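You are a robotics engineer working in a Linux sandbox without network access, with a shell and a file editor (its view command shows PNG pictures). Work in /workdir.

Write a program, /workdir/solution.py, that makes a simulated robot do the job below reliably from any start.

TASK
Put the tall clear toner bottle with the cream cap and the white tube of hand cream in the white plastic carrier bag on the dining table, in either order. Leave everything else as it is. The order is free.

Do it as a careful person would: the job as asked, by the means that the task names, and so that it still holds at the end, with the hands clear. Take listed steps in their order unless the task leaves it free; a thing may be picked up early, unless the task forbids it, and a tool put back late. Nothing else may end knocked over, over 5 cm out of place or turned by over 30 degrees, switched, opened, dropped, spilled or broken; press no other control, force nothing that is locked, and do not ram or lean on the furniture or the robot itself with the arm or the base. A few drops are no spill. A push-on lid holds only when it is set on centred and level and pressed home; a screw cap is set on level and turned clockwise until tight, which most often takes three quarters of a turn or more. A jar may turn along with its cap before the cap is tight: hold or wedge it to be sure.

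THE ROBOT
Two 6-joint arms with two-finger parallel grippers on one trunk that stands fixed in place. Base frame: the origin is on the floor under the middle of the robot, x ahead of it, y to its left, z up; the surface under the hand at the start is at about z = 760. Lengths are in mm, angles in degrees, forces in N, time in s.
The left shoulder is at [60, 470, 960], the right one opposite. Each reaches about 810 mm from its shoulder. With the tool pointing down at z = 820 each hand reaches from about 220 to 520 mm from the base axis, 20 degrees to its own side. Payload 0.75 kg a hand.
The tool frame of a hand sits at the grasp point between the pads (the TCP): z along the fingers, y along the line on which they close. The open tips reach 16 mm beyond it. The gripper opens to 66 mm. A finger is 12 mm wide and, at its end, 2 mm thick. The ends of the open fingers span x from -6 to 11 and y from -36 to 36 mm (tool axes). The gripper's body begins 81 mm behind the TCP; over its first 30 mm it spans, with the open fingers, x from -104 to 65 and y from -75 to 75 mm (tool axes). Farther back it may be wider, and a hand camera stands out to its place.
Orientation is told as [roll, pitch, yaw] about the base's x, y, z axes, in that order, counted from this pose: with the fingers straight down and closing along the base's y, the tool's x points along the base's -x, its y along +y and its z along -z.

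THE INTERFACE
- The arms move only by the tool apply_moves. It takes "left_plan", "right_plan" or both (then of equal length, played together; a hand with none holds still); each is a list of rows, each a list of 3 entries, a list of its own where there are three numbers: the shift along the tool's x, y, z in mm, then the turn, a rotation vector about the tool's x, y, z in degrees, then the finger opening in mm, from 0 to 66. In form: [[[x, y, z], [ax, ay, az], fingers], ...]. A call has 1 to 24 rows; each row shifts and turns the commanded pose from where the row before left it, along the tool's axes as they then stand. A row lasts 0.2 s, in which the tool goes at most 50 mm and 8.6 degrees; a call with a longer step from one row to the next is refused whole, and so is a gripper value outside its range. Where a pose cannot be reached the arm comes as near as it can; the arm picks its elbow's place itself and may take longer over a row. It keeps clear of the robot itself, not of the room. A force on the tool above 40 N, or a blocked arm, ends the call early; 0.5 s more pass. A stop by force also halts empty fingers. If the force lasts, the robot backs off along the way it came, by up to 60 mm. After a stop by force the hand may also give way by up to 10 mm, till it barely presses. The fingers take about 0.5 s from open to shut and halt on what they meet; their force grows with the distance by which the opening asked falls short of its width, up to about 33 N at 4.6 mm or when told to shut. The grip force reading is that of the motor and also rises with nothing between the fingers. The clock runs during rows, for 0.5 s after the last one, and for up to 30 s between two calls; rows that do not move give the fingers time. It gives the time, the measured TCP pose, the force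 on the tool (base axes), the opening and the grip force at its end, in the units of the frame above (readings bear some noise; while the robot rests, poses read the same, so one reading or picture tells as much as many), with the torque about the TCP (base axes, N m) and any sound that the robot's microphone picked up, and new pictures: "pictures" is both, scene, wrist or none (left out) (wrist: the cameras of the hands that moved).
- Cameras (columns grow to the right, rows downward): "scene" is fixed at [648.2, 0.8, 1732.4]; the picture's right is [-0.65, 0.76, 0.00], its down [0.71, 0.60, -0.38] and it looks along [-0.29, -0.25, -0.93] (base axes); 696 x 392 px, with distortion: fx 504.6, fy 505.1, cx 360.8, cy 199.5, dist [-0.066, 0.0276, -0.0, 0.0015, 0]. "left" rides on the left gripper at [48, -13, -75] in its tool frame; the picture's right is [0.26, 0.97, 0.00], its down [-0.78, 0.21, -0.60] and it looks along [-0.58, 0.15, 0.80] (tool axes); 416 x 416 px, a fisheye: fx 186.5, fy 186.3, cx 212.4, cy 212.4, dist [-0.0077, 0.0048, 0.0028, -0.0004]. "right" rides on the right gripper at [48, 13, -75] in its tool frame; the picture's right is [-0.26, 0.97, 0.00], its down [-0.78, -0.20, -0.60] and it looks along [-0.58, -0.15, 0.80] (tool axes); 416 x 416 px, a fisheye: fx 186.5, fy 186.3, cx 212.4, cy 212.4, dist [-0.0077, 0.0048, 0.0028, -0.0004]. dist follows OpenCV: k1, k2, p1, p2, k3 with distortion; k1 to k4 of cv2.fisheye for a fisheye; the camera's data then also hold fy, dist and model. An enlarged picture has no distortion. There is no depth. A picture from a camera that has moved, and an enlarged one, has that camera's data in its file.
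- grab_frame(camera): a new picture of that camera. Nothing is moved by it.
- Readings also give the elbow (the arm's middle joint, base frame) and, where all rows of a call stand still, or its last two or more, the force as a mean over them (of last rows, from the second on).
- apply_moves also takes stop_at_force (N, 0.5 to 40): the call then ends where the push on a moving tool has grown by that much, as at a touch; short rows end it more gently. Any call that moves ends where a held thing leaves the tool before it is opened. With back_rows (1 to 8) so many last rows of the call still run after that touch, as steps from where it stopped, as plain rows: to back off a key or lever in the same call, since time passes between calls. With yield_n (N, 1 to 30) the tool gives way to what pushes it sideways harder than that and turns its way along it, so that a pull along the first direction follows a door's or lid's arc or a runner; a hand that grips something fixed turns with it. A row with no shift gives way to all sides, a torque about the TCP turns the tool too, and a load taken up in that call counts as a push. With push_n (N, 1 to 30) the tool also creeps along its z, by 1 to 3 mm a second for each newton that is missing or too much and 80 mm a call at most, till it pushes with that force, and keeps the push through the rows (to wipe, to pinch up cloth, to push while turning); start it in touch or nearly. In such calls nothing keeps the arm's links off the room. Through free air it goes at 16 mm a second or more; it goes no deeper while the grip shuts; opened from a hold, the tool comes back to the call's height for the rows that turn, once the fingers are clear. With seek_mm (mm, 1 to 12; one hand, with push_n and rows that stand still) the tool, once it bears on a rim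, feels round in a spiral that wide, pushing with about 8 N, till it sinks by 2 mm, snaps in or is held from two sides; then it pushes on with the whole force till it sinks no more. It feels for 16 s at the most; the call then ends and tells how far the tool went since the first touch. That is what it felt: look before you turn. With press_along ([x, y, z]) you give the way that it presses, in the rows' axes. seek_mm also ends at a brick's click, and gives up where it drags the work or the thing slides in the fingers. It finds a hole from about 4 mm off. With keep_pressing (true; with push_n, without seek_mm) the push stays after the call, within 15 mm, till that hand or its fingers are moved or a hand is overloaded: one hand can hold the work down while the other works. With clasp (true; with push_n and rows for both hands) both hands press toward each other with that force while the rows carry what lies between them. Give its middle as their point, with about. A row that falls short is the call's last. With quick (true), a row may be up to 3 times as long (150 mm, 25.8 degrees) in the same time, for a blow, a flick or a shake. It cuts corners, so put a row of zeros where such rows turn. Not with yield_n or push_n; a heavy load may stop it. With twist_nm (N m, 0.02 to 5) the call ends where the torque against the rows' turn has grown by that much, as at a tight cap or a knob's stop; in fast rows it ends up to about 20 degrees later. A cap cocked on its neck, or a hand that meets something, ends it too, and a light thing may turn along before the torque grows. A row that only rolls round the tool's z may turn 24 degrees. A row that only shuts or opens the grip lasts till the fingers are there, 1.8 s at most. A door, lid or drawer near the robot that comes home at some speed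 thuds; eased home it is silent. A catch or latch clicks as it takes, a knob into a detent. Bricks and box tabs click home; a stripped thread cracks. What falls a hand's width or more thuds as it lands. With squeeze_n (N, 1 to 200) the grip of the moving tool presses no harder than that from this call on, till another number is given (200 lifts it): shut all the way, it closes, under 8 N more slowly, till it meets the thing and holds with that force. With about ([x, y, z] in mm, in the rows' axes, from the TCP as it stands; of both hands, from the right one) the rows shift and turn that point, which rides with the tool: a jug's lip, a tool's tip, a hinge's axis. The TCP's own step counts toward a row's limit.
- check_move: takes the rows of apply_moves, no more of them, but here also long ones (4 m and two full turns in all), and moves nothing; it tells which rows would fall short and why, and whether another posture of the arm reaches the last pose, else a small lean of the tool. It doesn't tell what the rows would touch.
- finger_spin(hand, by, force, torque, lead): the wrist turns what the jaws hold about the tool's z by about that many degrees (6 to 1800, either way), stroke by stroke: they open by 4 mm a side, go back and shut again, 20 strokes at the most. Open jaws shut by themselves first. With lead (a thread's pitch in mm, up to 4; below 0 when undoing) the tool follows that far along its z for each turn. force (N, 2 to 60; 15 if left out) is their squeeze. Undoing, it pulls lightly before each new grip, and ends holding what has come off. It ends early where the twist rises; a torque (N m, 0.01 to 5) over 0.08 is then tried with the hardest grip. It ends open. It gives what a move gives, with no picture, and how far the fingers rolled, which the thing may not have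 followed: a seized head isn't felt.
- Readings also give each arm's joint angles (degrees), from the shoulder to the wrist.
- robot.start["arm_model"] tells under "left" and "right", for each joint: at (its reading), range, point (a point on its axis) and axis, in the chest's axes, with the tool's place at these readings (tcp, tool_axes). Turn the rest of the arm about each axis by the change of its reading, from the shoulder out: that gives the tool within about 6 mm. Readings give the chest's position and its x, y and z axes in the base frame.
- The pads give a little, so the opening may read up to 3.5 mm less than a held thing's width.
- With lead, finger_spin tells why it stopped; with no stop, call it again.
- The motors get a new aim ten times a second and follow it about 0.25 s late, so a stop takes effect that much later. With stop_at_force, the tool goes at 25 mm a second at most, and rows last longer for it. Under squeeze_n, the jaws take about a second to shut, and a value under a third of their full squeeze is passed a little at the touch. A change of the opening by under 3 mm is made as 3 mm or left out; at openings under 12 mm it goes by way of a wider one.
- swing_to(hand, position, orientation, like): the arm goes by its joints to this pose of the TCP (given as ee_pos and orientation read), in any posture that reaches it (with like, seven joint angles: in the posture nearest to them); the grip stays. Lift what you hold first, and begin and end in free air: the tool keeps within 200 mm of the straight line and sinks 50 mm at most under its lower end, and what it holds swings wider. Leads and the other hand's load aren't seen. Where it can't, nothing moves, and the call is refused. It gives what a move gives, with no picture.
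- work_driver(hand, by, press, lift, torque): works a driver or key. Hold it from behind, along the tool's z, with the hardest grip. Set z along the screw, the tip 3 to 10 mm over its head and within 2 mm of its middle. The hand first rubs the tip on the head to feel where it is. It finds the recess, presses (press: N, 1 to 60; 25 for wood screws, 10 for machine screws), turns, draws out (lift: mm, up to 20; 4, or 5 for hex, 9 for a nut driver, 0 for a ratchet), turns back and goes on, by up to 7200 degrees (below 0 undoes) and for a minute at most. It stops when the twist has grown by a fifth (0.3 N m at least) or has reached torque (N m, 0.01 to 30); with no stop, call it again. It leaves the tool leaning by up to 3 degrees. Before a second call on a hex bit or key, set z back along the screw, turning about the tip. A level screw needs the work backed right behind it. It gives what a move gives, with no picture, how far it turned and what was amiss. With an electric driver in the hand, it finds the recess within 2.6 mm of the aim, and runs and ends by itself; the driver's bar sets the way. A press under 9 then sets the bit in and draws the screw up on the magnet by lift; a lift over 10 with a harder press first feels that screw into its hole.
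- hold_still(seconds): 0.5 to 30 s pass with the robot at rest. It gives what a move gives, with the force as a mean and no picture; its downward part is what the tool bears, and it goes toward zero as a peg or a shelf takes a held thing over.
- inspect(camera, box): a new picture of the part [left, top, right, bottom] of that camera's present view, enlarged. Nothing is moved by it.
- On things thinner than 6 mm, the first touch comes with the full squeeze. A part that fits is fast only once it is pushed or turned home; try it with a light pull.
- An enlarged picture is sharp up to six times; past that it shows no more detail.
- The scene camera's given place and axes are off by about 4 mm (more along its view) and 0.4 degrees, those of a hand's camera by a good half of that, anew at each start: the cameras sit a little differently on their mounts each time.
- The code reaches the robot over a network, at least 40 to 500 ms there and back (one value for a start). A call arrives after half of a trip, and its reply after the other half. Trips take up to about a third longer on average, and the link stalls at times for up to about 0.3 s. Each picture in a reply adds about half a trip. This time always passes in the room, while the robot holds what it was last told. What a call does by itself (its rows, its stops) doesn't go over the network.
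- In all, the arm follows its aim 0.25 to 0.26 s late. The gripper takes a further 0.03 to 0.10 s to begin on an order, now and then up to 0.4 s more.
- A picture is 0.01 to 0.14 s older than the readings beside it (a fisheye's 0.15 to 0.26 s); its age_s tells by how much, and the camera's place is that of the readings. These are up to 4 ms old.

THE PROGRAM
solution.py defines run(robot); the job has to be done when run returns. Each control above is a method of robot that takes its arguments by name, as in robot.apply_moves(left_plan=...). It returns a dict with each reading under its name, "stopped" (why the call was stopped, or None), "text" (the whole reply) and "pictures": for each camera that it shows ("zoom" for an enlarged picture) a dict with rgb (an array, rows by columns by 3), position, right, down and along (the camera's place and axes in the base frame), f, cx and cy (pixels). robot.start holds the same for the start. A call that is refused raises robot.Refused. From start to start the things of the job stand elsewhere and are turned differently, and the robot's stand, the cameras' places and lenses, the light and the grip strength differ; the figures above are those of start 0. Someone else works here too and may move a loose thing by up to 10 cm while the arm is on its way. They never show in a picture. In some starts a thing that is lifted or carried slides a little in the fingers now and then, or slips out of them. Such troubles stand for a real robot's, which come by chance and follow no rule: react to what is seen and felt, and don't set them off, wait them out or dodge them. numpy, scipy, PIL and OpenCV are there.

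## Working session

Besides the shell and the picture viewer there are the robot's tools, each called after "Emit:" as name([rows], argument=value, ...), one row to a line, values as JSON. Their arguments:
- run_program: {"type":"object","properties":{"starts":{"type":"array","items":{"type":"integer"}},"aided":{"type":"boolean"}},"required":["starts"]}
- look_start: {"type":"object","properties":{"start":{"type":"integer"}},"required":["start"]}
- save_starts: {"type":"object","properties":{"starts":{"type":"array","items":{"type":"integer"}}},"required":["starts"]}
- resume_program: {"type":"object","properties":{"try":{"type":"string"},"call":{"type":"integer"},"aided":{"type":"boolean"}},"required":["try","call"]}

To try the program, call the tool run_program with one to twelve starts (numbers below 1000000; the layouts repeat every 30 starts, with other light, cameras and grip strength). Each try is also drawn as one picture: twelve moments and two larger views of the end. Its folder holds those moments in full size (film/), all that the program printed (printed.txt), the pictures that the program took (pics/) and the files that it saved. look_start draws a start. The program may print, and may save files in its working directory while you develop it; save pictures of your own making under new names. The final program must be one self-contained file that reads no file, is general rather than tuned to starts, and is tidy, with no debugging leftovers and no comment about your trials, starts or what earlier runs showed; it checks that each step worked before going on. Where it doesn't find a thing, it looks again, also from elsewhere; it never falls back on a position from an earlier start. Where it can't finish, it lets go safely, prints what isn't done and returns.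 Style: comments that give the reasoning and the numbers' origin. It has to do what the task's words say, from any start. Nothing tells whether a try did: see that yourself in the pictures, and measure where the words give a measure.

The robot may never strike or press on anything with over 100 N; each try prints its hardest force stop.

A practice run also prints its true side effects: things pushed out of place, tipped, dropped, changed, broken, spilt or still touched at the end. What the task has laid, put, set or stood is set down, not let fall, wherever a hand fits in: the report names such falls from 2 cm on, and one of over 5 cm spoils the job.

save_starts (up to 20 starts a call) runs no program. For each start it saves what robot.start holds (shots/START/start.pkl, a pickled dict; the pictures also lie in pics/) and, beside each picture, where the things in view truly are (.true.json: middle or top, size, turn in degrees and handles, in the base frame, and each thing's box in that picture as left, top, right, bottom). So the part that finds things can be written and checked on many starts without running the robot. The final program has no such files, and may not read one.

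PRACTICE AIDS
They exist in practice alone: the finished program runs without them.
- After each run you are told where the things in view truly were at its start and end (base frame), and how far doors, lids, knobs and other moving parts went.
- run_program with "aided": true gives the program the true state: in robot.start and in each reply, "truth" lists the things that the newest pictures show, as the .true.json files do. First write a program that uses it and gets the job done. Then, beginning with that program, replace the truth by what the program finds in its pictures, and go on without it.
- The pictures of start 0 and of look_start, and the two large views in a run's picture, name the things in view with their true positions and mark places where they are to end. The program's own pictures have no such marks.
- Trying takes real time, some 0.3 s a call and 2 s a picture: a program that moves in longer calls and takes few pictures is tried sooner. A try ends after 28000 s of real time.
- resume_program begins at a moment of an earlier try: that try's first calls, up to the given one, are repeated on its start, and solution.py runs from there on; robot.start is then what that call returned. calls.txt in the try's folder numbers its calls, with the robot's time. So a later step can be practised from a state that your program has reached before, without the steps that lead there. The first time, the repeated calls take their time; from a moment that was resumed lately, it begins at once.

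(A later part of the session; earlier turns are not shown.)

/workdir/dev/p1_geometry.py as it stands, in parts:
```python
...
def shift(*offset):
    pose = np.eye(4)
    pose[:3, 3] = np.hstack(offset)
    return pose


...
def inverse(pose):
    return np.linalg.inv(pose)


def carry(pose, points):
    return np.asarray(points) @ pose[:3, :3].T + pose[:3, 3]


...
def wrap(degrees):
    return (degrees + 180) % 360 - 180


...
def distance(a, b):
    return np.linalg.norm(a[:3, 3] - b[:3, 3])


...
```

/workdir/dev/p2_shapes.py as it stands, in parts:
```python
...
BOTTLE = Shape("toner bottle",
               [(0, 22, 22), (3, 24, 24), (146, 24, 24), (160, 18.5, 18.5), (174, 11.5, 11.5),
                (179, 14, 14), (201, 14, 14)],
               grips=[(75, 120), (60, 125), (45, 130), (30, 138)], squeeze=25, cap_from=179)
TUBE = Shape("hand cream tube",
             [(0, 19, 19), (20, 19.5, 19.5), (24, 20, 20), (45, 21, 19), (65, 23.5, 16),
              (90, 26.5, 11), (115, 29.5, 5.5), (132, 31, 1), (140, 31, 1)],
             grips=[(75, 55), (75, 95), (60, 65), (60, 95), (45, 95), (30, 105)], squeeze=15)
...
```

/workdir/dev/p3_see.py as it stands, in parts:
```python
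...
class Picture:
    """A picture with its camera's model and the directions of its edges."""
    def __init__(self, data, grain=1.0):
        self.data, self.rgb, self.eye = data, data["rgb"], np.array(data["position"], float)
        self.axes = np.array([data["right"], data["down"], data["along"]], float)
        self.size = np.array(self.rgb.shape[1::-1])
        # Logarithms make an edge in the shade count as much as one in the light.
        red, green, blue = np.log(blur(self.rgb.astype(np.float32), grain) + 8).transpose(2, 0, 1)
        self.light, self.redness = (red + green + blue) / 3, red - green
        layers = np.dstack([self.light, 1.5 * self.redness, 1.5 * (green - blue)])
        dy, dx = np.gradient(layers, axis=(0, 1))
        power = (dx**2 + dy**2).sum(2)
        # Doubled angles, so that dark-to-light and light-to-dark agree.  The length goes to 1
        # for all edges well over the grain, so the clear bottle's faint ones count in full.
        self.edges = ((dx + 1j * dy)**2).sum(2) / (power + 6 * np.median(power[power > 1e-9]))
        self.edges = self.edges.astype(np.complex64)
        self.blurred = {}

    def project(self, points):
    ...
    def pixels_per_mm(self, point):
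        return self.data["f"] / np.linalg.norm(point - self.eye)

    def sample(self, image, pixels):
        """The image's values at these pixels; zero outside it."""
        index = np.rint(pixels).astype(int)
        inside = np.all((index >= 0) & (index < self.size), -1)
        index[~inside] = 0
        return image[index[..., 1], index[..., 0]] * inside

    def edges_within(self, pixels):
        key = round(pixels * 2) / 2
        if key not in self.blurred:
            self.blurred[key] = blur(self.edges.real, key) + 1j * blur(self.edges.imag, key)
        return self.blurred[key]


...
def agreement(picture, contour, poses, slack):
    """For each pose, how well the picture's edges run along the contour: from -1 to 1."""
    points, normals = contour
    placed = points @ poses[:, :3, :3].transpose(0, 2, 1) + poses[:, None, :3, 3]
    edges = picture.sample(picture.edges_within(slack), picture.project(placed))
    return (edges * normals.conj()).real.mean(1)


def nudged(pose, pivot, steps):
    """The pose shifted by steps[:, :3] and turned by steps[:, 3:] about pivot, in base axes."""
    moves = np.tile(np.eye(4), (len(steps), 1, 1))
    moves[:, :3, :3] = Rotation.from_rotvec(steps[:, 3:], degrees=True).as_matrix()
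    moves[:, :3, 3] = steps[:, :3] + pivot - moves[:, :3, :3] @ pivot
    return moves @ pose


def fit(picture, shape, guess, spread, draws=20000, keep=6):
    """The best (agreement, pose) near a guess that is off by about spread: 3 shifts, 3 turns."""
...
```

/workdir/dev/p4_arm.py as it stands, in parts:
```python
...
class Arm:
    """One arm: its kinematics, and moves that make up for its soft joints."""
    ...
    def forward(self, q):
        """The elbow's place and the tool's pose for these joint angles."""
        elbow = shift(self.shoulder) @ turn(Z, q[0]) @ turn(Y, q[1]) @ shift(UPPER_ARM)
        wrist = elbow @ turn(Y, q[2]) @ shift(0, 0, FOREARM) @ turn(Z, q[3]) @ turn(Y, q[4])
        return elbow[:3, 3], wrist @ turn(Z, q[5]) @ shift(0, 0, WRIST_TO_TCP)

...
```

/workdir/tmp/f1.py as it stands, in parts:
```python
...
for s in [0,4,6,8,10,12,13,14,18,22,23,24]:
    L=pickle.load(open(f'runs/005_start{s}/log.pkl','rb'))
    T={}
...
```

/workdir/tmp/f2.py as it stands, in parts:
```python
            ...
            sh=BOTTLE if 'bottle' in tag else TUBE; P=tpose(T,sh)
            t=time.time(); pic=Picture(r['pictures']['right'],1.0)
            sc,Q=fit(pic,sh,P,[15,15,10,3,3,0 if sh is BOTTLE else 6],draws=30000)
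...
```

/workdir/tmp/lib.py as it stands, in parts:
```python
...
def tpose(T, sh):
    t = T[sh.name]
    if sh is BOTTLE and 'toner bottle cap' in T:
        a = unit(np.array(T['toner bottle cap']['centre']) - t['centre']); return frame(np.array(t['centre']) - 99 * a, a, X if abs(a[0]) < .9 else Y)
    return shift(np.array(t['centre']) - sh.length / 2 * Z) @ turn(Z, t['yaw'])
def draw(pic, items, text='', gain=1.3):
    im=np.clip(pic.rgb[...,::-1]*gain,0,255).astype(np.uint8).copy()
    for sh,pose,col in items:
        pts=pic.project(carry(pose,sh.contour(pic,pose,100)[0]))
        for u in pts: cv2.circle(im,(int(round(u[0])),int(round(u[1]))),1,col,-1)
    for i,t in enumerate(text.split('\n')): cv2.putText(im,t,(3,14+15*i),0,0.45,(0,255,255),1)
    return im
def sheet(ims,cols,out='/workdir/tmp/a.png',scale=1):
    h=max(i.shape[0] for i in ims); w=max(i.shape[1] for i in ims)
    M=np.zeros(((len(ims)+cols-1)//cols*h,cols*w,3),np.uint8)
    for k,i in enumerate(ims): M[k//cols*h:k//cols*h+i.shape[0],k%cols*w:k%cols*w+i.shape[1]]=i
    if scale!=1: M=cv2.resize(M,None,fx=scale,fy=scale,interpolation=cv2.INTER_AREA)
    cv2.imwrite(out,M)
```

```bash
cd /workdir; cat > tmp/c1.py <<'EOF'
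exec(open('/workdir/tmp/lib.py').read())
for s in (17,7,10,5):
    rec=pickle.load(open(f'runs/010_start{s}/rec.pkl','rb'))
    print('start',s)
    for tag,q,pose,aim,T,pic,w in rec:
        if tag in('closed','held','pose','at'):
            P=tpose(T,BOTTLE); H=inverse(pose)@P
            a=H[:3,2]; s0=-H[:3,3]@a
            print(tag.ljust(6),w,'q',q,'grip s %.0f'%s0,'off',H[:3,3]+s0*a,'axis ang xz %.1f y %.1f'%(np.degrees(np.arctan2(-a[2],-a[0])),np.degrees(np.arcsin(a[1]))),'world up %.2f'%P[2,2], T['plastic carrier bag']['centre'])
EOF
python3 tmp/c1.py
```

```text
start 17
at     66.0 q [ 64.3  19.6 123.7 -20.3 -25.2  18. ] grip s 125 off [ 2.5 36.3  0.5] axis ang xz 29.2 y 3.8 world up 1.00 [644.0, -297.0, 806.0]
closed 44.8 q [ 64.4  19.9 123.4 -19.2 -25.2  17. ] grip s 124 off [ 2.8 32.5 -0.9] axis ang xz 29.1 y 3.5 world up 1.00 [644.0, -297.0, 806.0]
held   44.8 q [ 65.   10.7 120.9 -33.7 -13.3  32.3] grip s 124 off [ 2.6 29.   0. ] axis ang xz 30.1 y 4.5 world up 1.00 [644.0, -297.0, 806.0]
pose   44.8 q [ 14.1  42.6  34.9 -10.   96.3  87.5] grip s 120 off [ 7.   3.2 -8.3] axis ang xz 39.9 y 0.7 world up 0.76 [644.0, -297.0, 806.0]
pose   44.8 q [14.5 42.7 43.2  7.1 88.3 91.8] grip s 128 off [ 2.6  1.2 -2.6] axis ang xz 44.7 y 0.8 world up 0.61 [644.0, -297.0, 805.0]
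pose   44.8 q [ 9.3 43.4 54.9 29.3 77.6 82.1] grip s 131 off [-3.7 -4.   3.4] axis ang xz 44.4 y 3.1 world up 0.28 [644.0, -297.0, 805.0]
pose   44.8 q [ 52.6  20.4  74.2   0.3  55.2 -84.3] grip s 121 off [-5.  -3.9  5.6] axis ang xz 39.4 y 4.9 world up 0.55 [644.0, -297.0, 805.0]
pose   44.8 q [ 36.2 -25.3 119.4 -25.8  57.2 -17.1] grip s 113 off [-2. -6.  1.] axis ang xz 44.3 y 7.3 world up 0.68 [644.0, -297.0, 805.0]
pose   44.8 q [ 56.4  -2.8  95.4 -14.9  78.9 -12.8] grip s 116 off [-2.4 -4.6  1.7] axis ang xz 43.9 y 6.8 world up 0.68 [644.0, -297.0, 805.0]
pose   44.8 q [ 22.4 -10.7 110.1 -19.5  37.2 -19.3] grip s 116 off [-3.2  3.4  3.5] axis ang xz 47.4 y 7.2 world up 0.77 [644.0, -297.0, 805.0]
pose   44.8 q [-16.4 -36.9 138.6  42.   29.7 -44.2] grip s 130 off [ 5.   6.4 -3.9] axis ang xz 46.1 y 5.6 world up 0.97 [644.0, -297.0, 805.0]
pose   44.8 q [ 49.  -10.6 128.   -1.2 -13.3 -80.7] grip s 113 off [-22.3   5.1  17.1] axis ang xz 53.2 y 3.2 world up 0.22 [644.0, -297.0, 805.0]
pose   44.8 q [ -1.2  23.2  53.5   5.1  96.6 -57. ] grip s 140 off [ 0.4  0.7 -0.3] axis ang xz 51.0 y 4.0 world up 0.85 [644.0, -297.0, 805.0]
pose   44.8 q [  9.1  22.8  61.4   1.8  99.  -68.6] grip s 139 off [ 0.2 -1.7 -0.3] axis ang xz 49.9 y 3.3 world up 0.77 [644.0, -297.0, 805.0]
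pose   44.8 q [ 13.7  29.3  53.   -3.6  83.  -67.3] grip s 135 off [-1.  -2.1  0.6] axis ang xz 50.7 y 4.4 world up 0.75 [644.0, -297.0, 805.0]
pose   44.8 q [ 20.2 -30.6 126.3  -2.4  57.2 -59.8] grip s 139 off [ 1.4 -5.  -1.7] axis ang xz 52.8 y 5.9 world up 0.78 [644.0, -297.0, 805.0]
pose   44.8 q [ 45.   32.   64.1 -52.5  26.1  22.4] grip s 124 off [-9.1 22.   7.2] axis ang xz 59.2 y 3.8 world up 0.66 [644.0, -297.0, 805.0]
pose   44.8 q [ 22.4  13.3 109.3   4.3 -17.5 -88.9] grip s 126 off [-20.8  -0.   13. ] axis ang xz 58.1 y 3.8 world up 0.20 [644.0, -297.0, 805.0]
pose   44.8 q [ 47.7 -20.7 152.   39.7 -39.6 -85.5] grip s 132 off [-18.2   9.7   9.5] axis ang xz 63.5 y 2.2 world up 0.34 [644.0, -297.0, 805.0]
pose   44.8 q [ 47.1  19.   73.5 -17.5  51.  -38.8] grip s 143 off [-6.9  0.2  4.1] axis ang xz 59.4 y 5.9 world up 0.72 [644.0, -297.0, 805.0]
pose   44.8 q [ 16.   11.3  85.8 -11.5  37.2   7.6] grip s 144 off [ 0.9 14.2  1. ] axis ang xz 62.0 y 5.1 world up 0.93 [644.0, -297.0, 805.0]
pose   44.8 q [ 24.7 -30.7 123.5  -7.6  56.6   3.1] grip s 146 off [-0.7 -0.5  0.3] axis ang xz 62.7 y 6.1 world up 0.98 [644.0, -297.0, 805.0]
pose   44.8 q [ 33.2  33.5  65.   67.1  27.8 -54.4] grip s 169 off [10.7 19.2 -5.3] axis ang xz 56.1 y 4.5 world up 0.78 [644.0, -297.0, 805.0]
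pose   44.8 q [-10.7 -27.7 124.9  36.5  50.8 -65.8] grip s 157 off [ 7.3  4.7 -4.7] axis ang xz 54.7 y 4.7 world up 0.96 [644.0, -297.0, 805.0]
pose   44.8 q [ 46.9  25.2  60.8  -2.5  80.1 -95.3] grip s 152 off [ 0.8 -6.6 -0.7] axis ang xz 55.1 y 1.5 world up 0.75 [644.0, -297.0, 805.0]
pose   44.8 q [  27.8  -23.6  130.3   36.7   26.4 -102.3] grip s 153 off [-1.9  6.3  1.3] axis ang xz 62.5 y 2.5 world up 0.70 [644.0, -297.0, 805.0]
pose   44.8 q [ 40.9  33.8  47.9   0.7  78.  -92.4] grip s 152 off [-0.2 -4.6 -0. ] axis ang xz 58.4 y 1.8 world up 0.79 [644.0, -297.0, 805.0]
pose   44.8 q [ 9.3 43.2 55.2 29.5 77.6 82.4] grip s 165 off [ 9.3 -4.8 -1.2] axis ang xz 83.3 y 1.6 world up 0.81 [643.0, -303.0, 796.0]
pose   44.8 q [14.4 43.1 45.   7.8 87.3 91.7] grip s 156 off [15.6  0.3 -0.6] axis ang xz 87.9 y -1.0 world up 0.98 [647.0, -328.0, 797.0]
pose   44.8 q [14.2 43.2 36.3 -9.8 95.8 88.5] grip s 147 off [18.1  2.9 -0.1] axis ang xz 89.9 y -1.3 world up 0.98 [647.0, -327.0, 797.0]
start 7
at     65.9 q [ 84.3  55.4  55.7 -62.5  81.7 109.7] grip s 118 off [ 3.8 -4.8 -7. ] axis ang xz 28.5 y 0.2 world up 1.00 [644.0, -297.0, 806.0]
closed 41.4 q [ 84.3  55.7  55.3 -62.6  81.6 109.4] grip s 117 off [ 4.  -7.  -7.4] axis ang xz 28.5 y 0.1 world up 1.00 [644.0, -297.0, 806.0]
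held   41.4 q [ 84.3  51.2  51.8 -61.6  85.3 102.8] grip s 117 off [ 3.5 -6.3 -6.4] axis ang xz 28.5 y -0.1 world up 1.00 [644.0, -297.0, 806.0]
pose   41.4 q [ 14.3  43.4  33.5 -10.2  97.2  87.3] grip s 113 off [ 4.6 -1.3 -8.3] axis ang xz 28.7 y -0.2 world up 0.63 [644.0, -297.0, 806.0]
pose   41.4 q [14.5 43.8 41.5  7.7 89.3 91.2] grip s 111 off [  6.5   0.2 -11.6] axis ang xz 29.0 y 0.0 world up 0.36 [644.0, -297.0, 806.0]
pose   41.4 q [ 9.5 43.6 54.9 29.4 77.8 81.8] grip s 111 off [  8.1   2.8 -14.6] axis ang xz 29.2 y -1.5 world up 0.01 [644.0, -297.0, 806.0]
pose   41.2 q [ 52.4  20.9  73.1   0.4  56.3 -84.3] grip s 113 off [ 11.6   0.4 -14.1] axis ang xz 39.6 y 1.2 world up 0.59 [644.0, -297.0, 806.0]
pose   41.2 q [ 35.7 -25.2 119.5 -24.9  57.3 -18.5] grip s 117 off [  9.    3.  -11.7] axis ang xz 37.8 y -0.6 world up 0.71 [644.0, -297.0, 806.0]
pose   41.2 q [ 56.1  -2.6  95.6 -15.   78.5 -13.3] grip s 116 off [  9.6   2.7 -12.3] axis ang xz 38.1 y -0.7 world up 0.66 [644.0, -297.0, 806.0]
pose   41.2 q [ 22.5 -10.7 110.4 -19.6  37.4 -18.8] grip s 118 off [  9.7  -1.3 -12.8] axis ang xz 37.2 y -0.3 world up 0.82 [644.0, -297.0, 806.0]
pose   41.2 q [-15.6 -36.6 138.2  40.1  29.8 -42.1] grip s 111 off [ 7.4 -3.6 -9.6] axis ang xz 37.8 y 0.5 world up 0.99 [644.0, -297.0, 806.0]
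pose   40.7 q [ 49.5 -11.2 127.6   1.6 -12.3 -83.3] grip s 125 off [ 15.7  -3.5 -20.5] axis ang xz 37.3 y -1.5 world up 0.28 [644.0, -297.0, 806.0]
pose   39.1 q [ -1.   23.3  53.1   4.9  96.9 -56.7] grip s 118 off [ 16.7  -0.6 -16.1] axis ang xz 46.0 y -1.7 world up 0.81 [644.0, -297.0, 806.0]
pose   39.1 q [  9.1  23.4  61.9   1.6  98.8 -68.7] grip s 118 off [ 16.3   0.3 -15.6] axis ang xz 46.4 y -1.4 world up 0.72 [644.0, -297.0, 806.0]
pose   39.1 q [ 13.3  29.7  52.6  -3.5  83.2 -67.9] grip s 119 off [ 16.6  -0.1 -15.8] axis ang xz 46.3 y -1.7 world up 0.73 [644.0, -297.0, 806.0]
pose   39.1 q [ 20.1 -29.8 125.8  -2.3  57.5 -59.9] grip s 117 off [ 15.5   2.1 -15.4] axis ang xz 45.5 y -2.8 world up 0.79 [644.0, -297.0, 806.0]
pose   39.1 q [ 45.1  32.3  63.3 -50.6  26.8  20.5] grip s 123 off [ 18.   -8.5 -18.9] axis ang xz 42.7 y -2.6 world up 0.83 [644.0, -297.0, 806.0]
pose   39.1 q [ 22.4  13.2 109.4   4.2 -17.2 -88.7] grip s 129 off [ 22.   -1.6 -24.4] axis ang xz 41.9 y -2.8 world up 0.29 [644.0, -297.0, 806.0]
pose   38.8 q [ 47.8 -20.8 152.3  39.9 -39.7 -85.6] grip s 128 off [ 23.1  -5.6 -25.7] axis ang xz 41.6 y -2.0 world up 0.53 [644.0, -297.0, 806.0]
pose   37.4 q [ 46.9  18.7  73.7 -17.1  51.2 -39.2] grip s 123 off [ 22.8  -0.9 -23.3] axis ang xz 44.2 y -3.8 world up 0.76 [644.0, -297.0, 806.0]
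pose   37.4 q [ 15.9  11.2  85.9 -11.3  37.6   7.3] grip s 121 off [ 20.   -4.9 -21.4] axis ang xz 42.4 y -4.5 world up 1.00 [644.0, -297.0, 806.0]
pose   36.9 q [ 24.4 -31.  123.7  -7.2  56.7   2.5] grip s 124 off [ 21.7   0.8 -25.5] axis ang xz 40.5 y -4.0 world up 0.95 [644.0, -297.0, 806.0]
pose   36.9 q [ 33.2  34.   64.8  67.6  27.9 -54.5] grip s 111 off [ 21.5  -7.6 -23.3] axis ang xz 42.3 y -2.0 world up 0.86 [644.0, -297.0, 806.0]
pose   36.9 q [-12.1 -27.9 124.7  36.8  52.6 -66.7] grip s 118 off [ 21.6  -2.8 -23.2] axis ang xz 42.8 y -1.9 world up 1.00 [644.0, -297.0, 806.0]
pose   36.9 q [ 46.8  24.8  61.8  -2.2  79.7 -95.8] grip s 121 off [ 23.4   2.5 -24.7] axis ang xz 43.4 y -0.5 world up 0.62 [644.0, -297.0, 806.0]
pose   36.3 q [  27.8  -23.6  130.4   37.1   26.6 -102.5] grip s 125 off [ 25.3  -3.3 -30.9] axis ang xz 39.1 y -2.2 world up 0.75 [644.0, -297.0, 806.0]
pose   35.7 q [ 40.9  34.5  46.5   0.8  78.9 -92.4] grip s 126 off [ 26.1   2.  -32.8] axis ang xz 38.6 y -1.2 world up 0.59 [644.0, -297.0, 806.0]
pose   34.8 q [ 9.3 43.  55.7 29.7 78.  81.6] grip s 128 off [ 23.4   2.4 -42.6] axis ang xz 28.9 y -1.7 world up 0.00 [644.0, -297.0, 806.0]
pose   34.4 q [14.5 43.3 43.5  8.3 88.2 91.6] grip s 128 off [ 21.2   0.8 -39.5] axis ang xz 28.3 y -1.1 world up 0.34 [644.0, -297.0, 806.0]
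pose   34.4 q [14.3 43.4 34.5 -9.7 96.8 87.8] grip s 129 off [ 19.6  -0.7 -36.3] axis ang xz 28.4 y -0.4 world up 0.62 [644.0, -297.0, 806.0]
start 10
at     66.0 q [ 64.6  20.1 121.7 -10.7 -21.6  11.1] grip s 124 off [ 1.5 12.4 -1.3] axis ang xz 30.5 y 3.1 world up 1.00 [644.0, -297.0, 806.0]
closed 43.9 q [ 64.7  20.3 121.5 -10.  -21.8  10.5] grip s 124 off [ 1.7 10.8 -2.1] axis ang xz 30.0 y 2.4 world up 1.00 [644.0, -297.0, 806.0]
held   16.0 q [ 64.9  12.3 119.8 -20.6 -11.5  21.8] grip s 169 off [ 24.9   7.8 -28.3] axis ang xz 40.9 y 2.7 world up 0.99 [644.0, -297.0, 806.0]
pose   14.6 q [13.7 42.8 34.7 -9.6 96.3 87. ] grip s 169 off [ 29.4  -1.5 -31.3] axis ang xz 43.2 y 1.4 world up 0.80 [644.0, -297.0, 806.0]
pose   14.6 q [14.  42.8 41.9  7.3 89.2 91.3] grip s 170 off [ 28.4  -1.2 -29.8] axis ang xz 43.7 y 2.0 world up 0.59 [644.0, -297.0, 806.0]
pose   14.6 q [ 8.9 43.3 55.4 29.2 77.9 81.6] grip s 171 off [ 26.2  -3.3 -27.7] axis ang xz 43.6 y 2.0 world up 0.27 [644.0, -297.0, 806.0]
pose   14.6 q [ 52.5  20.8  73.5   0.4  56.  -84. ] grip s 166 off [ 24.3  -2.2 -28.6] axis ang xz 40.6 y 3.2 world up 0.58 [644.0, -297.0, 806.0]
pose   14.6 q [ 36.2 -25.2 119.2 -25.4  57.5 -17.4] grip s 164 off [ 26.5  -2.1 -29.8] axis ang xz 41.8 y 3.9 world up 0.70 [644.0, -297.0, 806.0]
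pose   14.6 q [ 55.9  -2.6  95.  -14.7  78.9 -13.6] grip s 165 off [ 26.3  -0.9 -29.5] axis ang xz 41.8 y 3.6 world up 0.68 [644.0, -297.0, 806.0]
pose   14.6 q [ 22.1 -10.7 110.3 -19.3  37.2 -19.3] grip s 164 off [ 26.1  -0.  -29.2] axis ang xz 41.7 y 3.7 world up 0.80 [644.0, -297.0, 806.0]
pose   14.6 q [-15.8 -36.5 138.2  40.6  29.5 -42.9] grip s 169 off [ 28.1  -0.  -31.6] axis ang xz 41.7 y 3.5 world up 0.99 [644.0, -297.0, 806.0]
pose   14.6 q [ 48.8 -11.4 127.8  -0.6 -12.1 -80.9] grip s 162 off [ 22.6  -1.7 -24.7] axis ang xz 42.6 y 3.1 world up 0.22 [644.0, -297.0, 806.0]
pose   14.6 q [ -0.9  23.5  52.6   4.9  97.1 -56.7] grip s 168 off [ 26.5   0.2 -30.8] axis ang xz 40.6 y 3.2 world up 0.74 [644.0, -297.0, 806.0]
pose   14.6 q [  8.9  23.5  61.5   1.9  99.1 -68.9] grip s 168 off [ 25.6  -0.5 -30.5] axis ang xz 40.1 y 2.8 world up 0.65 [644.0, -297.0, 806.0]
pose   14.6 q [ 13.4  29.8  52.1  -3.5  83.3 -67.5] grip s 166 off [ 26.5  -0.3 -30.6] axis ang xz 40.8 y 3.0 world up 0.65 [644.0, -297.0, 806.0]
pose   14.6 q [ 20.  -29.9 125.9  -2.1  57.3 -59.6] grip s 167 off [ 26.9  -2.2 -30.8] axis ang xz 41.2 y 3.3 world up 0.71 [644.0, -297.0, 806.0]
pose   14.6 q [ 44.9  32.2  63.3 -51.1  26.3  21. ] grip s 161 off [ 26.    4.9 -27.5] axis ang xz 43.0 y 2.8 world up 0.78 [644.0, -297.0, 806.0]
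pose   14.6 q [ 22.2  13.4 108.9   3.6 -16.7 -87.6] grip s 159 off [ 22.9  -1.6 -24.5] axis ang xz 43.3 y 3.2 world up 0.20 [644.0, -297.0, 806.0]
pose   14.6 q [ 47.5 -20.8 152.4  39.2 -39.6 -84.9] grip s 159 off [ 24.4   0.9 -25.1] axis ang xz 44.2 y 2.7 world up 0.45 [644.0, -297.0, 806.0]
pose   14.6 q [ 46.8  18.7  73.2 -16.9  51.6 -39.3] grip s 163 off [ 25.6  -1.1 -28.8] axis ang xz 41.8 y 3.3 world up 0.67 [644.0, -297.0, 806.0]
pose   14.6 q [ 15.7  11.5  85.2 -11.1  37.6   7.2] grip s 165 off [ 27.5   2.7 -29.3] axis ang xz 42.9 y 3.3 world up 0.99 [644.0, -297.0, 806.0]
pose   14.6 q [ 24.1 -30.9 123.5  -7.2  56.7   2.6] grip s 166 off [ 27.6  -1.3 -30. ] axis ang xz 42.7 y 3.5 world up 0.95 [644.0, -297.0, 806.0]
pose   14.6 q [ 33.2  33.9  64.5  66.7  28.  -53.8] grip s 174 off [ 27.5   5.5 -30.8] axis ang xz 41.3 y 3.3 world up 0.90 [644.0, -297.0, 806.0]
pose   14.6 q [-12.1 -28.1 124.9  37.2  52.2 -66.8] grip s 170 off [ 27.3  -0.  -31.6] axis ang xz 40.8 y 3.1 world up 0.98 [644.0, -297.0, 806.0]
pose   14.6 q [ 46.7  24.8  61.7  -2.4  79.5 -95.7] grip s 167 off [ 24.9  -2.9 -29.9] axis ang xz 40.0 y 2.5 world up 0.56 [644.0, -297.0, 806.0]
pose   14.6 q [  27.4  -23.5  130.8   38.3   26.2 -103.6] grip s 167 off [ 25.5  -0.1 -28.6] axis ang xz 41.7 y 3.1 world up 0.70 [644.0, -297.0, 806.0]
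pose   14.6 q [ 40.7  34.3  47.1   1.2  78.6 -92.4] grip s 166 off [ 24.9  -1.9 -29.1] axis ang xz 40.6 y 2.4 world up 0.60 [644.0, -297.0, 806.0]
pose   14.6 q [ 8.8 43.4 55.6 29.6 77.8 81.3] grip s 171 off [ 26.5  -3.4 -27.2] axis ang xz 44.5 y 2.6 world up 0.28 [644.0, -297.0, 805.0]
pose   14.6 q [13.9 43.5 44.2  8.2 87.8 91.2] grip s 170 off [ 28.2  -1.7 -28.8] axis ang xz 44.4 y 1.6 world up 0.59 [644.0, -297.0, 805.0]
pose   14.6 q [13.6 43.8 34.3 -9.5 97.  87.5] grip s 168 off [ 30.   -1.1 -30.1] axis ang xz 44.9 y 1.9 world up 0.81 [644.0, -297.0, 805.0]
start 5
at     66.0 q [ 47.   27.5 125.5  -2.1 -47.9   2.6] grip s 119 off [ 1.4  6.6 -4.5] axis ang xz 15.1 y 1.6 world up 1.00 [644.0, -248.0, 806.0]
closed 42.4 q [ 47.   27.7 125.4  -2.3 -47.9   2.7] grip s 118 off [ 1.5  6.  -4.9] axis ang xz 15.1 y 1.6 world up 1.00 [644.0, -248.0, 806.0]
held   42.4 q [ 46.8  17.5 125.5  -3.  -38.3   3.7] grip s 118 off [ 1.6  5.3 -4.8] axis ang xz 16.4 y 2.0 world up 1.00 [644.0, -248.0, 806.0]
pose   42.4 q [ 24.5  41.1  42.4 -25.6  87.2  95.4] grip s 118 off [ 2.   0.8 -6.3] axis ang xz 17.5 y 1.3 world up 0.67 [644.0, -248.0, 806.0]
pose   42.4 q [ 25.   43.3  42.5  -8.9  83.8 100.7] grip s 119 off [ 1.9  1.1 -6.3] axis ang xz 17.0 y 1.3 world up 0.40 [644.0, -248.0, 806.0]
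pose   42.4 q [19.8 43.4 55.3 13.4 69.4 94.4] grip s 119 off [ 1.3 -0.3 -4.4] axis ang xz 16.9 y 2.1 world up 0.05 [644.0, -248.0, 806.0]
pose   42.4 q [ 52.4  20.9  73.1   0.6  56.  -84. ] grip s 117 off [ 1.4 -0.6 -5.1] axis ang xz 15.7 y 2.3 world up 0.28 [644.0, -248.0, 805.0]
pose   42.4 q [ 35.9 -25.3 119.2 -24.8  57.4 -18.3] grip s 117 off [ 1.6 -0.8 -5.4] axis ang xz 16.6 y 2.2 world up 0.48 [644.0, -248.0, 805.0]
pose   42.4 q [ 55.9  -2.9  95.2 -14.6  78.9 -13.8] grip s 118 off [ 1.7 -0.9 -6.1] axis ang xz 16.1 y 1.4 world up 0.34 [644.0, -248.0, 805.0]
pose   42.4 q [ 22.4 -10.4 110.3 -19.1  37.3 -19.3] grip s 117 off [ 1.5  0.7 -5.1] axis ang xz 16.4 y 1.6 world up 0.66 [644.0, -248.0, 805.0]
pose   42.4 q [-15.7 -36.6 138.6  40.9  29.5 -42.9] grip s 120 off [ 1.6  1.4 -5.4] axis ang xz 16.0 y 2.2 world up 0.95 [644.0, -248.0, 805.0]
pose   42.4 q [ 49.1 -11.1 127.6   0.1 -12.2 -81.6] grip s 115 off [ 1.1 -0.1 -3.8] axis ang xz 16.7 y 2.3 world up 0.17 [644.0, -248.0, 805.0]
pose   42.4 q [ -1.2  23.6  52.6   5.3  97.2 -56.9] grip s 119 off [ 1.5  0.4 -5.4] axis ang xz 15.7 y 1.8 world up 0.40 [644.0, -248.0, 805.0]
pose   42.4 q [  8.7  23.5  61.9   2.   98.8 -69.1] grip s 119 off [ 1.5 -0.2 -5.4] axis ang xz 15.5 y 1.8 world up 0.28 [644.0, -248.0, 805.0]
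pose   42.4 q [ 13.2  29.5  53.2  -3.3  82.6 -67.8] grip s 118 off [ 1.5 -0.  -5.6] axis ang xz 15.1 y 1.6 world up 0.29 [644.0, -248.0, 805.0]
pose   42.4 q [  5.   -0.4 100.7   3.6  49.  -23.5] grip s 118 off [ 1.6  0.7 -5.2] axis ang xz 16.4 y 1.9 world up 0.71 [644.0, -248.0, 805.0]
pose   42.4 q [ 19.7 -30.1 126.4  -1.8  56.5 -59.7] grip s 119 off [ 1.4 -0.4 -5.1] axis ang xz 15.9 y 2.1 world up 0.43 [644.0, -248.0, 805.0]
pose   42.4 q [ 44.9  32.4  63.3 -51.1  26.5  21.3] grip s 115 off [ 1.6  2.6 -5.1] axis ang xz 16.8 y 1.7 world up 0.82 [644.0, -248.0, 805.0]
pose   42.4 q [ 29.5  18.   78.9   5.5  60.2 -79.2] grip s 118 off [ 1.4 -0.4 -5.1] axis ang xz 15.4 y 2.4 world up 0.39 [644.0, -248.0, 805.0]
pose   42.4 q [ 22.4  13.6 109.2   4.4 -17.  -88.6] grip s 115 off [ 1.2  0.2 -3.9] axis ang xz 16.8 y 1.6 world up 0.14 [644.0, -248.0, 805.0]
pose   42.4 q [ 47.3 -20.5 152.5  38.6 -39.8 -84.5] grip s 114 off [ 1.5  1.3 -4.6] axis ang xz 17.4 y 1.7 world up 0.54 [644.0, -248.0, 805.0]
pose   42.4 q [ 47.   18.8  73.4 -17.1  51.4 -39.1] grip s 117 off [ 1.7 -0.3 -5.9] axis ang xz 16.0 y 2.1 world up 0.43 [644.0, -248.0, 805.0]
pose   42.4 q [ 15.8  11.3  86.  -11.1  37.2   7.3] grip s 118 off [ 1.8  2.3 -5.9] axis ang xz 16.4 y 2.3 world up 0.88 [644.0, -248.0, 805.0]
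pose   42.4 q [ 50.3  15.7  83.2   0.9  46.5 -55.8] grip s 117 off [ 1.5 -0.  -5. ] axis ang xz 16.3 y 1.9 world up 0.53 [644.0, -248.0, 805.0]
pose   42.4 q [ 24.9 -30.4 123.2  -6.8  57.1   2.5] grip s 118 off [ 1.7 -0.  -5.6] axis ang xz 17.0 y 1.9 world up 0.73 [644.0, -248.0, 805.0]
pose   42.4 q [ 39.6 -16.5 123.6  16.9  30.5 -85. ] grip s 118 off [ 1.5  0.3 -5. ] axis ang xz 16.5 y 2.5 world up 0.50 [644.0, -248.0, 805.0]
pose   42.4 q [ 33.6  34.1  64.3  66.7  27.9 -53.7] grip s 121 off [ 1.4  2.7 -4.4] axis ang xz 16.6 y 2.1 world up 0.96 [644.0, -248.0, 805.0]
pose   42.4 q [19.7 42.  55.9 13.9 68.8 93.9] grip s 119 off [ 1.5  0.1 -5. ] axis ang xz 17.1 y 1.4 world up 0.04 [644.0, -248.0, 805.0]
pose   42.4 q [ 24.8  43.8  42.1  -8.1  84.  100.7] grip s 119 off [ 1.8  0.7 -5.7] axis ang xz 17.6 y 1.5 world up 0.40 [644.0, -248.0, 805.0]
pose   42.4 q [ 24.4  43.9  42.  -25.1  87.7  95.7] grip s 118 off [ 2.1  0.8 -7. ] axis ang xz 17.0 y 1.1 world up 0.66 [644.0, -248.0, 805.0]
```

```bash
cd /workdir; cat > tmp/c2.py <<'EOF'
exec(open('/workdir/tmp/lib.py').read())
from scipy.optimize import least_squares
np.set_printoptions(precision=2)
class R: start=pickle.load(open('shots/17/start.pkl','rb'))
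arm=Arm(R,'right')
for s in (5,10,17,7):
    rec=pickle.load(open(f'runs/010_start{s}/rec.pkl','rb'))
    D=[(q,pose,tpose(T,BOTTLE)) for tag,q,pose,aim,T,pic,w in rec if tag in('held','pose')]
    if s==10: D=D[1:]
    if s==17: D=D[:-3]
    print(s,'fk vs read',max(distance(arm.forward(q)[1],p) for q,p,P in D))
    for base in (0,1):
        def res(x):
            out=[]
            H=[inverse(shift(x[6:9]*base)@arm.forward(q+x[:6])[1])@P for q,p,P in D]
            a=np.array([carry(h,[0,0,120]) for h in H]); b=np.array([carry(h,[0,0,220])-carry(h,[0,0,120]) for h in H])
            if s in (5,10): r=np.hstack([a-a.mean(0),(b-b.mean(0))*.7]); 
            else: r=np.hstack([a[:,1:2],b[:,1:2]*.7])
            return np.hstack([r.ravel(),x[:6]*.2,x[6:]*.05])
        o=least_squares(res,np.zeros(9))
        print('  base',base,'rms0 %.2f rms %.2f'%(np.sqrt(np.mean(res(np.zeros(9))[:-9]**2)),np.sqrt(np.mean(o.fun[:-9]**2))),o.x, 'max',np.abs(o.fun[:-9]).max())
EOF
python3 tmp/c2.py
```

```text
5 fk vs read 1.0941716114683617
  base 0 rms0 0.88 rms 0.34 [ 0.32 -0.02 -0.01 -0.88 -0.07 -0.    0.    0.    0.  ] max 0.935875936118471
  base 1 rms0 0.88 rms 0.32 [ 0.25 -0.02 -0.01 -0.9  -0.1   0.   -0.39  0.62 -0.17] max 0.9270328498364915
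10 fk vs read 0.9219792595899765
  base 0 rms0 2.17 rms 0.48 [ 0.9   0.11 -0.02 -2.02 -0.18 -0.    0.    0.    0.  ] max 1.7899112403967408
  base 1 rms0 2.17 rms 0.36 [ 0.72  0.2  -0.21 -2.01 -0.31  0.   -1.87  0.95 -0.24] max 1.0037745867863788
17 fk vs read 1.0720087275208092
  base 0 rms0 7.57 rms 0.93 [ 2.63  0.13  0.24 -5.8  -1.05 -0.34  0.    0.    0.  ] max 1.922488688687202
  base 1 rms0 7.57 rms 0.61 [ 2.22  0.44 -0.02 -6.27 -1.06 -0.11 -2.61  4.03  0.12] max 2.212236476812608
7 fk vs read 1.056775774298949
  base 0 rms0 2.98 rms 1.21 [-1.22 -0.26  0.13  2.73  0.09 -0.47  0.    0.    0.  ] max 3.449013896766039
  base 1 rms0 2.98 rms 1.08 [-0.99 -0.18  0.04  2.83 -0.05 -0.35 -0.3  -2.4   0.42] max 3.331845502076056
```

```bash
cd /workdir; cat > tmp/v3.py <<'EOF'
exec(open('/workdir/tmp/lib.py').read())
ims=[]
for s in (17,7,10,5):
    rec=pickle.load(open(f'runs/010_start{s}/rec.pkl','rb'))
    for tag,q,pose,aim,T,pic,w in rec:
        if tag.startswith('sight') or tag=='held':
            print(s,tag,q,pose[:3,3])
            ims.append(draw(Picture(pic),[],f'{s} {tag}',1))
sheet(ims,4)
EOF
python3 tmp/v3.py
```

```text
17 sight 280 [  7.   37.7  34.   14.8 102.5  90.1] [ 583.7 -355.5 1062.4]
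17 sight 220 [ 8.6 37.4 49.7 14.7 89.  88.4] [ 588.9 -339.1  984. ]
17 sight 160 [10.3 37.2 56.4 14.6 80.  87.7] [ 593.4 -323.3  951.5]
17 held [ 65.   10.7 120.9 -33.7 -13.3  32.3] [252.5   2.3 943.8]
7 sight 280 [  7.   37.7  34.4  14.8 102.8  89.8] [ 581.7 -356.4 1060.3]
7 sight 220 [ 8.4 37.6 49.3 14.9 89.6 88.5] [ 588.3 -339.7  985.3]
7 sight 160 [10.2 37.5 57.  14.7 80.1 87.6] [ 590.8 -324.   945.3]
7 held [ 84.3  51.2  51.8 -61.6  85.3 102.8] [289.1  68.1 938.4]
10 sight 280 [  6.8  36.7  36.5  15.  101.4  89.5] [ 581.2 -356.4 1059.8]
10 sight 220 [ 8.4 36.5 49.9 14.8 89.2 88.2] [ 587.2 -340.4  992. ]
10 sight 160 [10.2 36.8 57.4 14.8 79.8 87.5] [ 590.3 -323.8  950.4]
10 held [ 64.9  12.3 119.8 -20.6 -11.5  21.8] [266.1   2.  936. ]
5 sight 280 [12.3 23.9 59.3 14.  84.7 90.7] [ 553.1 -313.3 1055.9]
5 sight 220 [13.8 26.7 64.9 14.4 75.8 90.3] [ 565.1 -296.2 1004.1]
5 sight 160 [15.5 31.  68.7 14.7 67.5 89.9] [ 574.1 -278.6  947. ]
5 held [ 46.8  17.5 125.5  -3.  -38.3   3.7] [411.9 -86.2 938. ]
```

View /workdir/tmp/a.png

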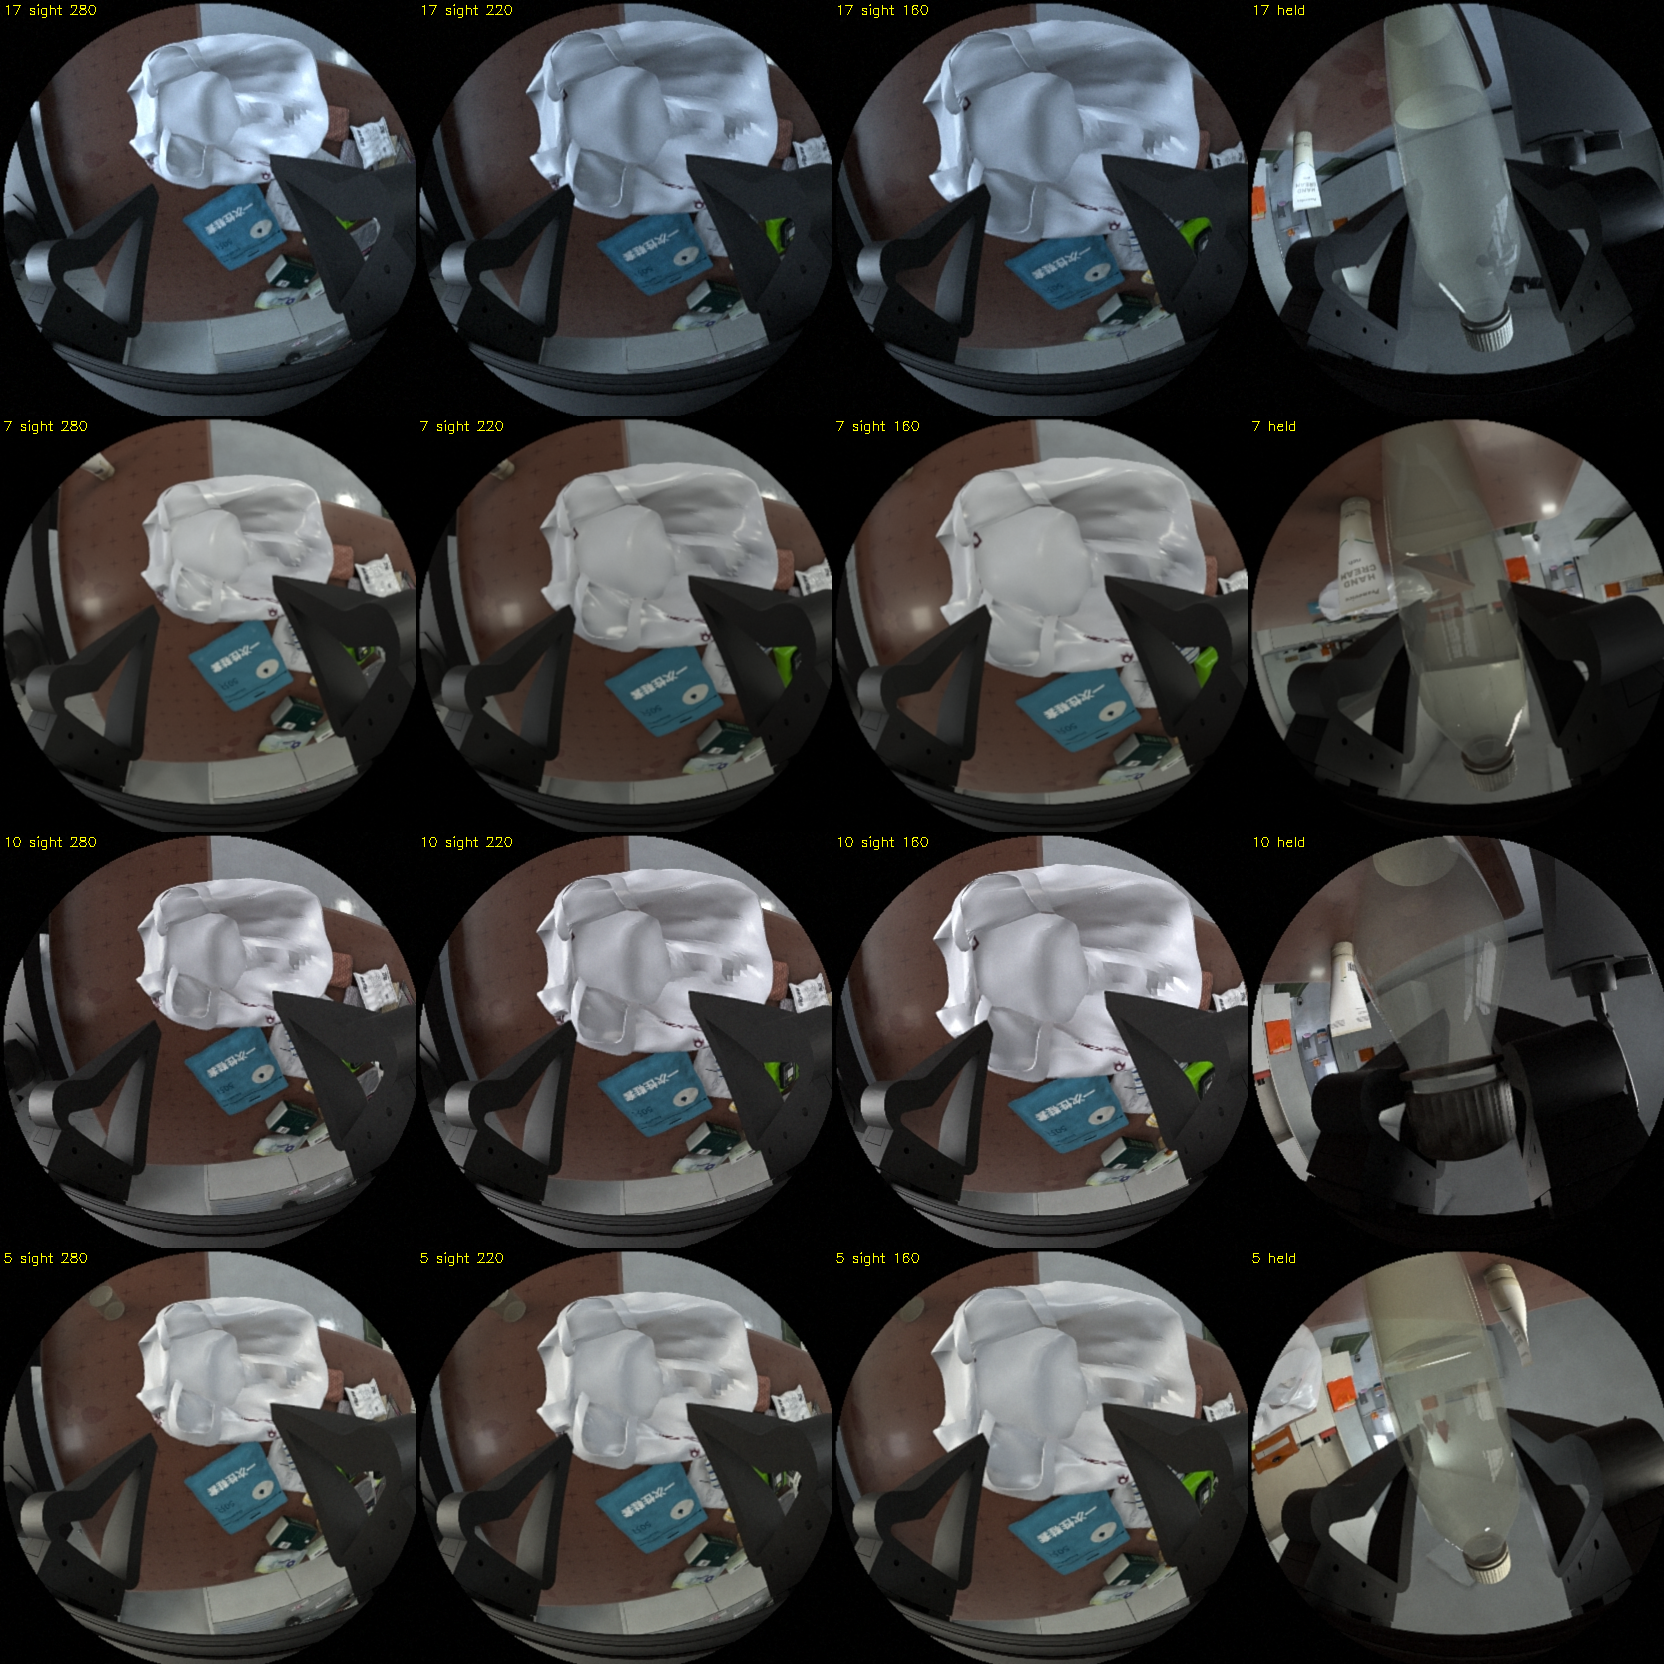

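```bash
cd /workdir; cat > tmp/bag1.py <<'EOF'
exec(open('/workdir/tmp/lib.py').read())
from scipy.ndimage import gaussian_filter1d as g1
class R: start=pickle.load(open('shots/17/start.pkl','rb'))
arm=Arm(R,'right')
OFF={5:[.32,0,0,-.88,-.07,0],10:[.9,.11,0,-2.02,-.18,0],17:[2.63,.13,.24,-5.8,-1.05,-.34],7:[-1.22,-.26,.13,2.73,.09,-.47]}
def moved(d,E):
    d=dict(d); d['position']=carry(E,d['position'])
    for k in('right','down','along'): d[k]=E[:3,:3]@d[k]
    return d
V=[]
for s in [0,4,6,8,10,12,13,14,18,22,23,24]:
    L=pickle.load(open(f'runs/005_start{s}/log.pkl','rb')); T={}
    for tag,cam,r,last in L: T.update({t['name']:t for t in r['truth']})
    Z_={tag:r['pictures'].get('zoom') for tag,cam,r,last in L}
    off=np.mean([(fit(Picture(Z_[n],1.8),sh,tpose(T,sh),[10,10,0,0,0,0],draws=3000)[1]-tpose(T,sh))[:3,3] for n,sh in(('bottle',BOTTLE),('tube',TUBE))],0)
    V.append([Picture(moved(Z_['bag'],shift(-off)),1.2),shift(T['plastic carrier bag']['centre'][:2],760),1])
for s in OFF:
    for tag,q,pose,aim,T,pic,w in pickle.load(open(f'runs/010_start{s}/rec.pkl','rb'))[:2]:
        E=arm.forward(q+OFF[s])[1]@inverse(arm.forward(q)[1])
        V.append([Picture(moved(pic,E),1.0),shift(T['plastic carrier bag']['centre'][:2],760),1.5])
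N=72; ang=np.radians(np.arange(N)*360/N); D=np.c_[np.cos(ang),np.sin(ang),0*ang]
# start: whiteness along rays at z=45, median over the views
rr=np.arange(90,230.)
W=np.mean([(lambda p,B:(lambda u:(p.sample(p.light,u)-np.median(p.sample(p.light,u[:,0]))>-.5)&(np.abs(p.sample(p.redness,u)-np.median(p.sample(p.redness,u[:,0])))<.12))(p.project(carry(B,D[:,None]*rr[None,:,None]+[0,0,45]))))(p,B) for p,B,w in V if w==1],0)
r=np.array([rr[np.argmax(w<.55)] if (w<.55).any() else 150 for w in W]); h=np.full(N,45.)
r=np.where(r<110,np.median(r),r); r=np.minimum(r,np.where(np.abs(wrap(np.degrees(ang)-180))<30,200,175))
def pts(r,h): return D*r[:,None]+Z*h[:,None]
for it in range(6):
    C=pts(r,h); dr=np.arange(-14,15.)*(1 if it<3 else .5); hh=np.arange(15,90,3.)
    S=np.zeros((N,len(dr),len(hh)))
    for p,B,w in V:
        u=p.project(carry(B,C))@[1,1j]; n=-np.exp(2j*np.angle(np.roll(u,-1)-np.roll(u,1)))
        P=D[:,None,None]*(r[:,None]+dr)[:,:,None,None]+Z*hh[None,None,:,None]
        S+=w*(p.sample(p.edges_within(2*p.pixels_per_mm(B[:3,3])),p.project(carry(B,P)))*n.conj()[:,None,None]).real
    S-=.002*(hh[None,None]-g1(h,2,mode='wrap')[:,None,None])**2+.004*((r[:,None]+dr)-g1(r,1,mode='wrap')[:,None])[:,:,None]**2
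    k=S.reshape(N,-1).argmax(1); r=r+dr[k//len(hh)]; h=hh[k%len(hh)]
    print(it,S.reshape(N,-1).max(1).mean()/sum(v[2] for v in V))
    if it in(1,3):
        C=pts(r,h)
        for v in V:
            p,B,w=v; u=p.project(carry(B,C))@[1,1j]; n=-np.exp(2j*np.angle(np.roll(u,-1)-np.roll(u,1)))
            st=np.array([[a,b,0,0,0,0] for a in range(-5,6) for b in range(-5,6)],float)
            ps=nudged(B,B[:3,3],st); sc=agreement(p,(C,n),ps,2*p.pixels_per_mm(B[:3,3])); v[1]=ps[sc.argmax()]; print(st[sc.argmax()][:2],'%.2f'%sc.max(),end=' ')
        print()
print(r,h); C=pts(r,h); np.save('tmp/bagC.npy',C)
ims=[]
for p,B,w in V:
    im=p.rgb[...,::-1].copy()
    for u in p.project(carry(B,C)): cv2.circle(im,(int(u[0]),int(u[1])),2,(0,255,0),-1)
    ims.append(im[:416,max(0,im.shape[1]//2-230):][:,:460])
sheet(ims,5,scale=.85)
EOF
python3 tmp/bag1.py
```

```text
0 0.41888343460738353
1 0.48148324251814184
[ 2. -1.] 0.53 [ 3. -1.] 0.55 [-1.  0.] 0.57 [1. 1.] 0.46 [0. 0.] 0.57 [ 1. -2.] 0.62 [0. 1.] 0.58 [1. 0.] 0.57 [ 0. -1.] 0.59 [ 1. -1.] 0.63 [-2.  4.] 0.51 [-3.  2.] 0.52 [-1.  5.] 0.62 [-2.  4.] 0.50 [0. 2.] 0.63 [-1.  0.] 0.54 [-2.  5.] 0.38 [-2.  5.] 0.40 [-1. -4.] 0.67 [ 0. -5.] 0.51 
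2 0.5773609709435056
3 0.5772756828287374
[-1. -1.] 0.62 [0. 0.] 0.57 [0. 0.] 0.59 [ 1. -1.] 0.48 [ 0. -1.] 0.59 [0. 0.] 0.60 [0. 0.] 0.64 [0. 0.] 0.57 [ 0. -1.] 0.61 [0. 0.] 0.68 [1. 0.] 0.61 [0. 0.] 0.55 [0. 0.] 0.64 [0. 0.] 0.58 [ 0. -1.] 0.64 [0. 0.] 0.54 [-1.  5.] 0.59 [-2.  4.] 0.50 [0. 0.] 0.71 [-1.  1.] 0.62 
4 0.6034134870838088
5 0.6044137112242273
[175.  175.  173.  169.5 168.5 170.5 175.5 182.5 188.  189.  186.  180.  172.  165.5 161.  157.5 155.  152.  152.  152.  151.5 151.5 153.  155.5 160.  165.5 169.5 172.5
 173.5 170.5 165.  168.  177.  178.5 173.  170.5 170.5 173.5 187.5 180.  174.5 176.  177.  174.5 175.  169.5 164.  163.  154.5 147.  135.  130.  140.  131.5 130.  136.
 138.5 137.5 145.5 148.5 160.5 144.5 179.  186.  180.  185.  186.5 173.5 167.  169.5 174.  174. ] [84. 81. 78. 78. 81. 84. 84. 84. 81. 75. 66. 57. 54. 51. 48. 48. 45. 45. 39. 42. 42. 42. 45. 48. 48. 54. 60. 66. 69. 75. 81. 81. 75. 54. 48. 42. 42. 45. 60. 69. 72. 66.
 57. 63. 54. 60. 63. 57. 69. 75. 78. 81. 57. 75. 78. 66. 66. 72. 63. 60. 36. 75. 66. 72. 81. 87. 87. 78. 87. 87. 87. 87.]
```

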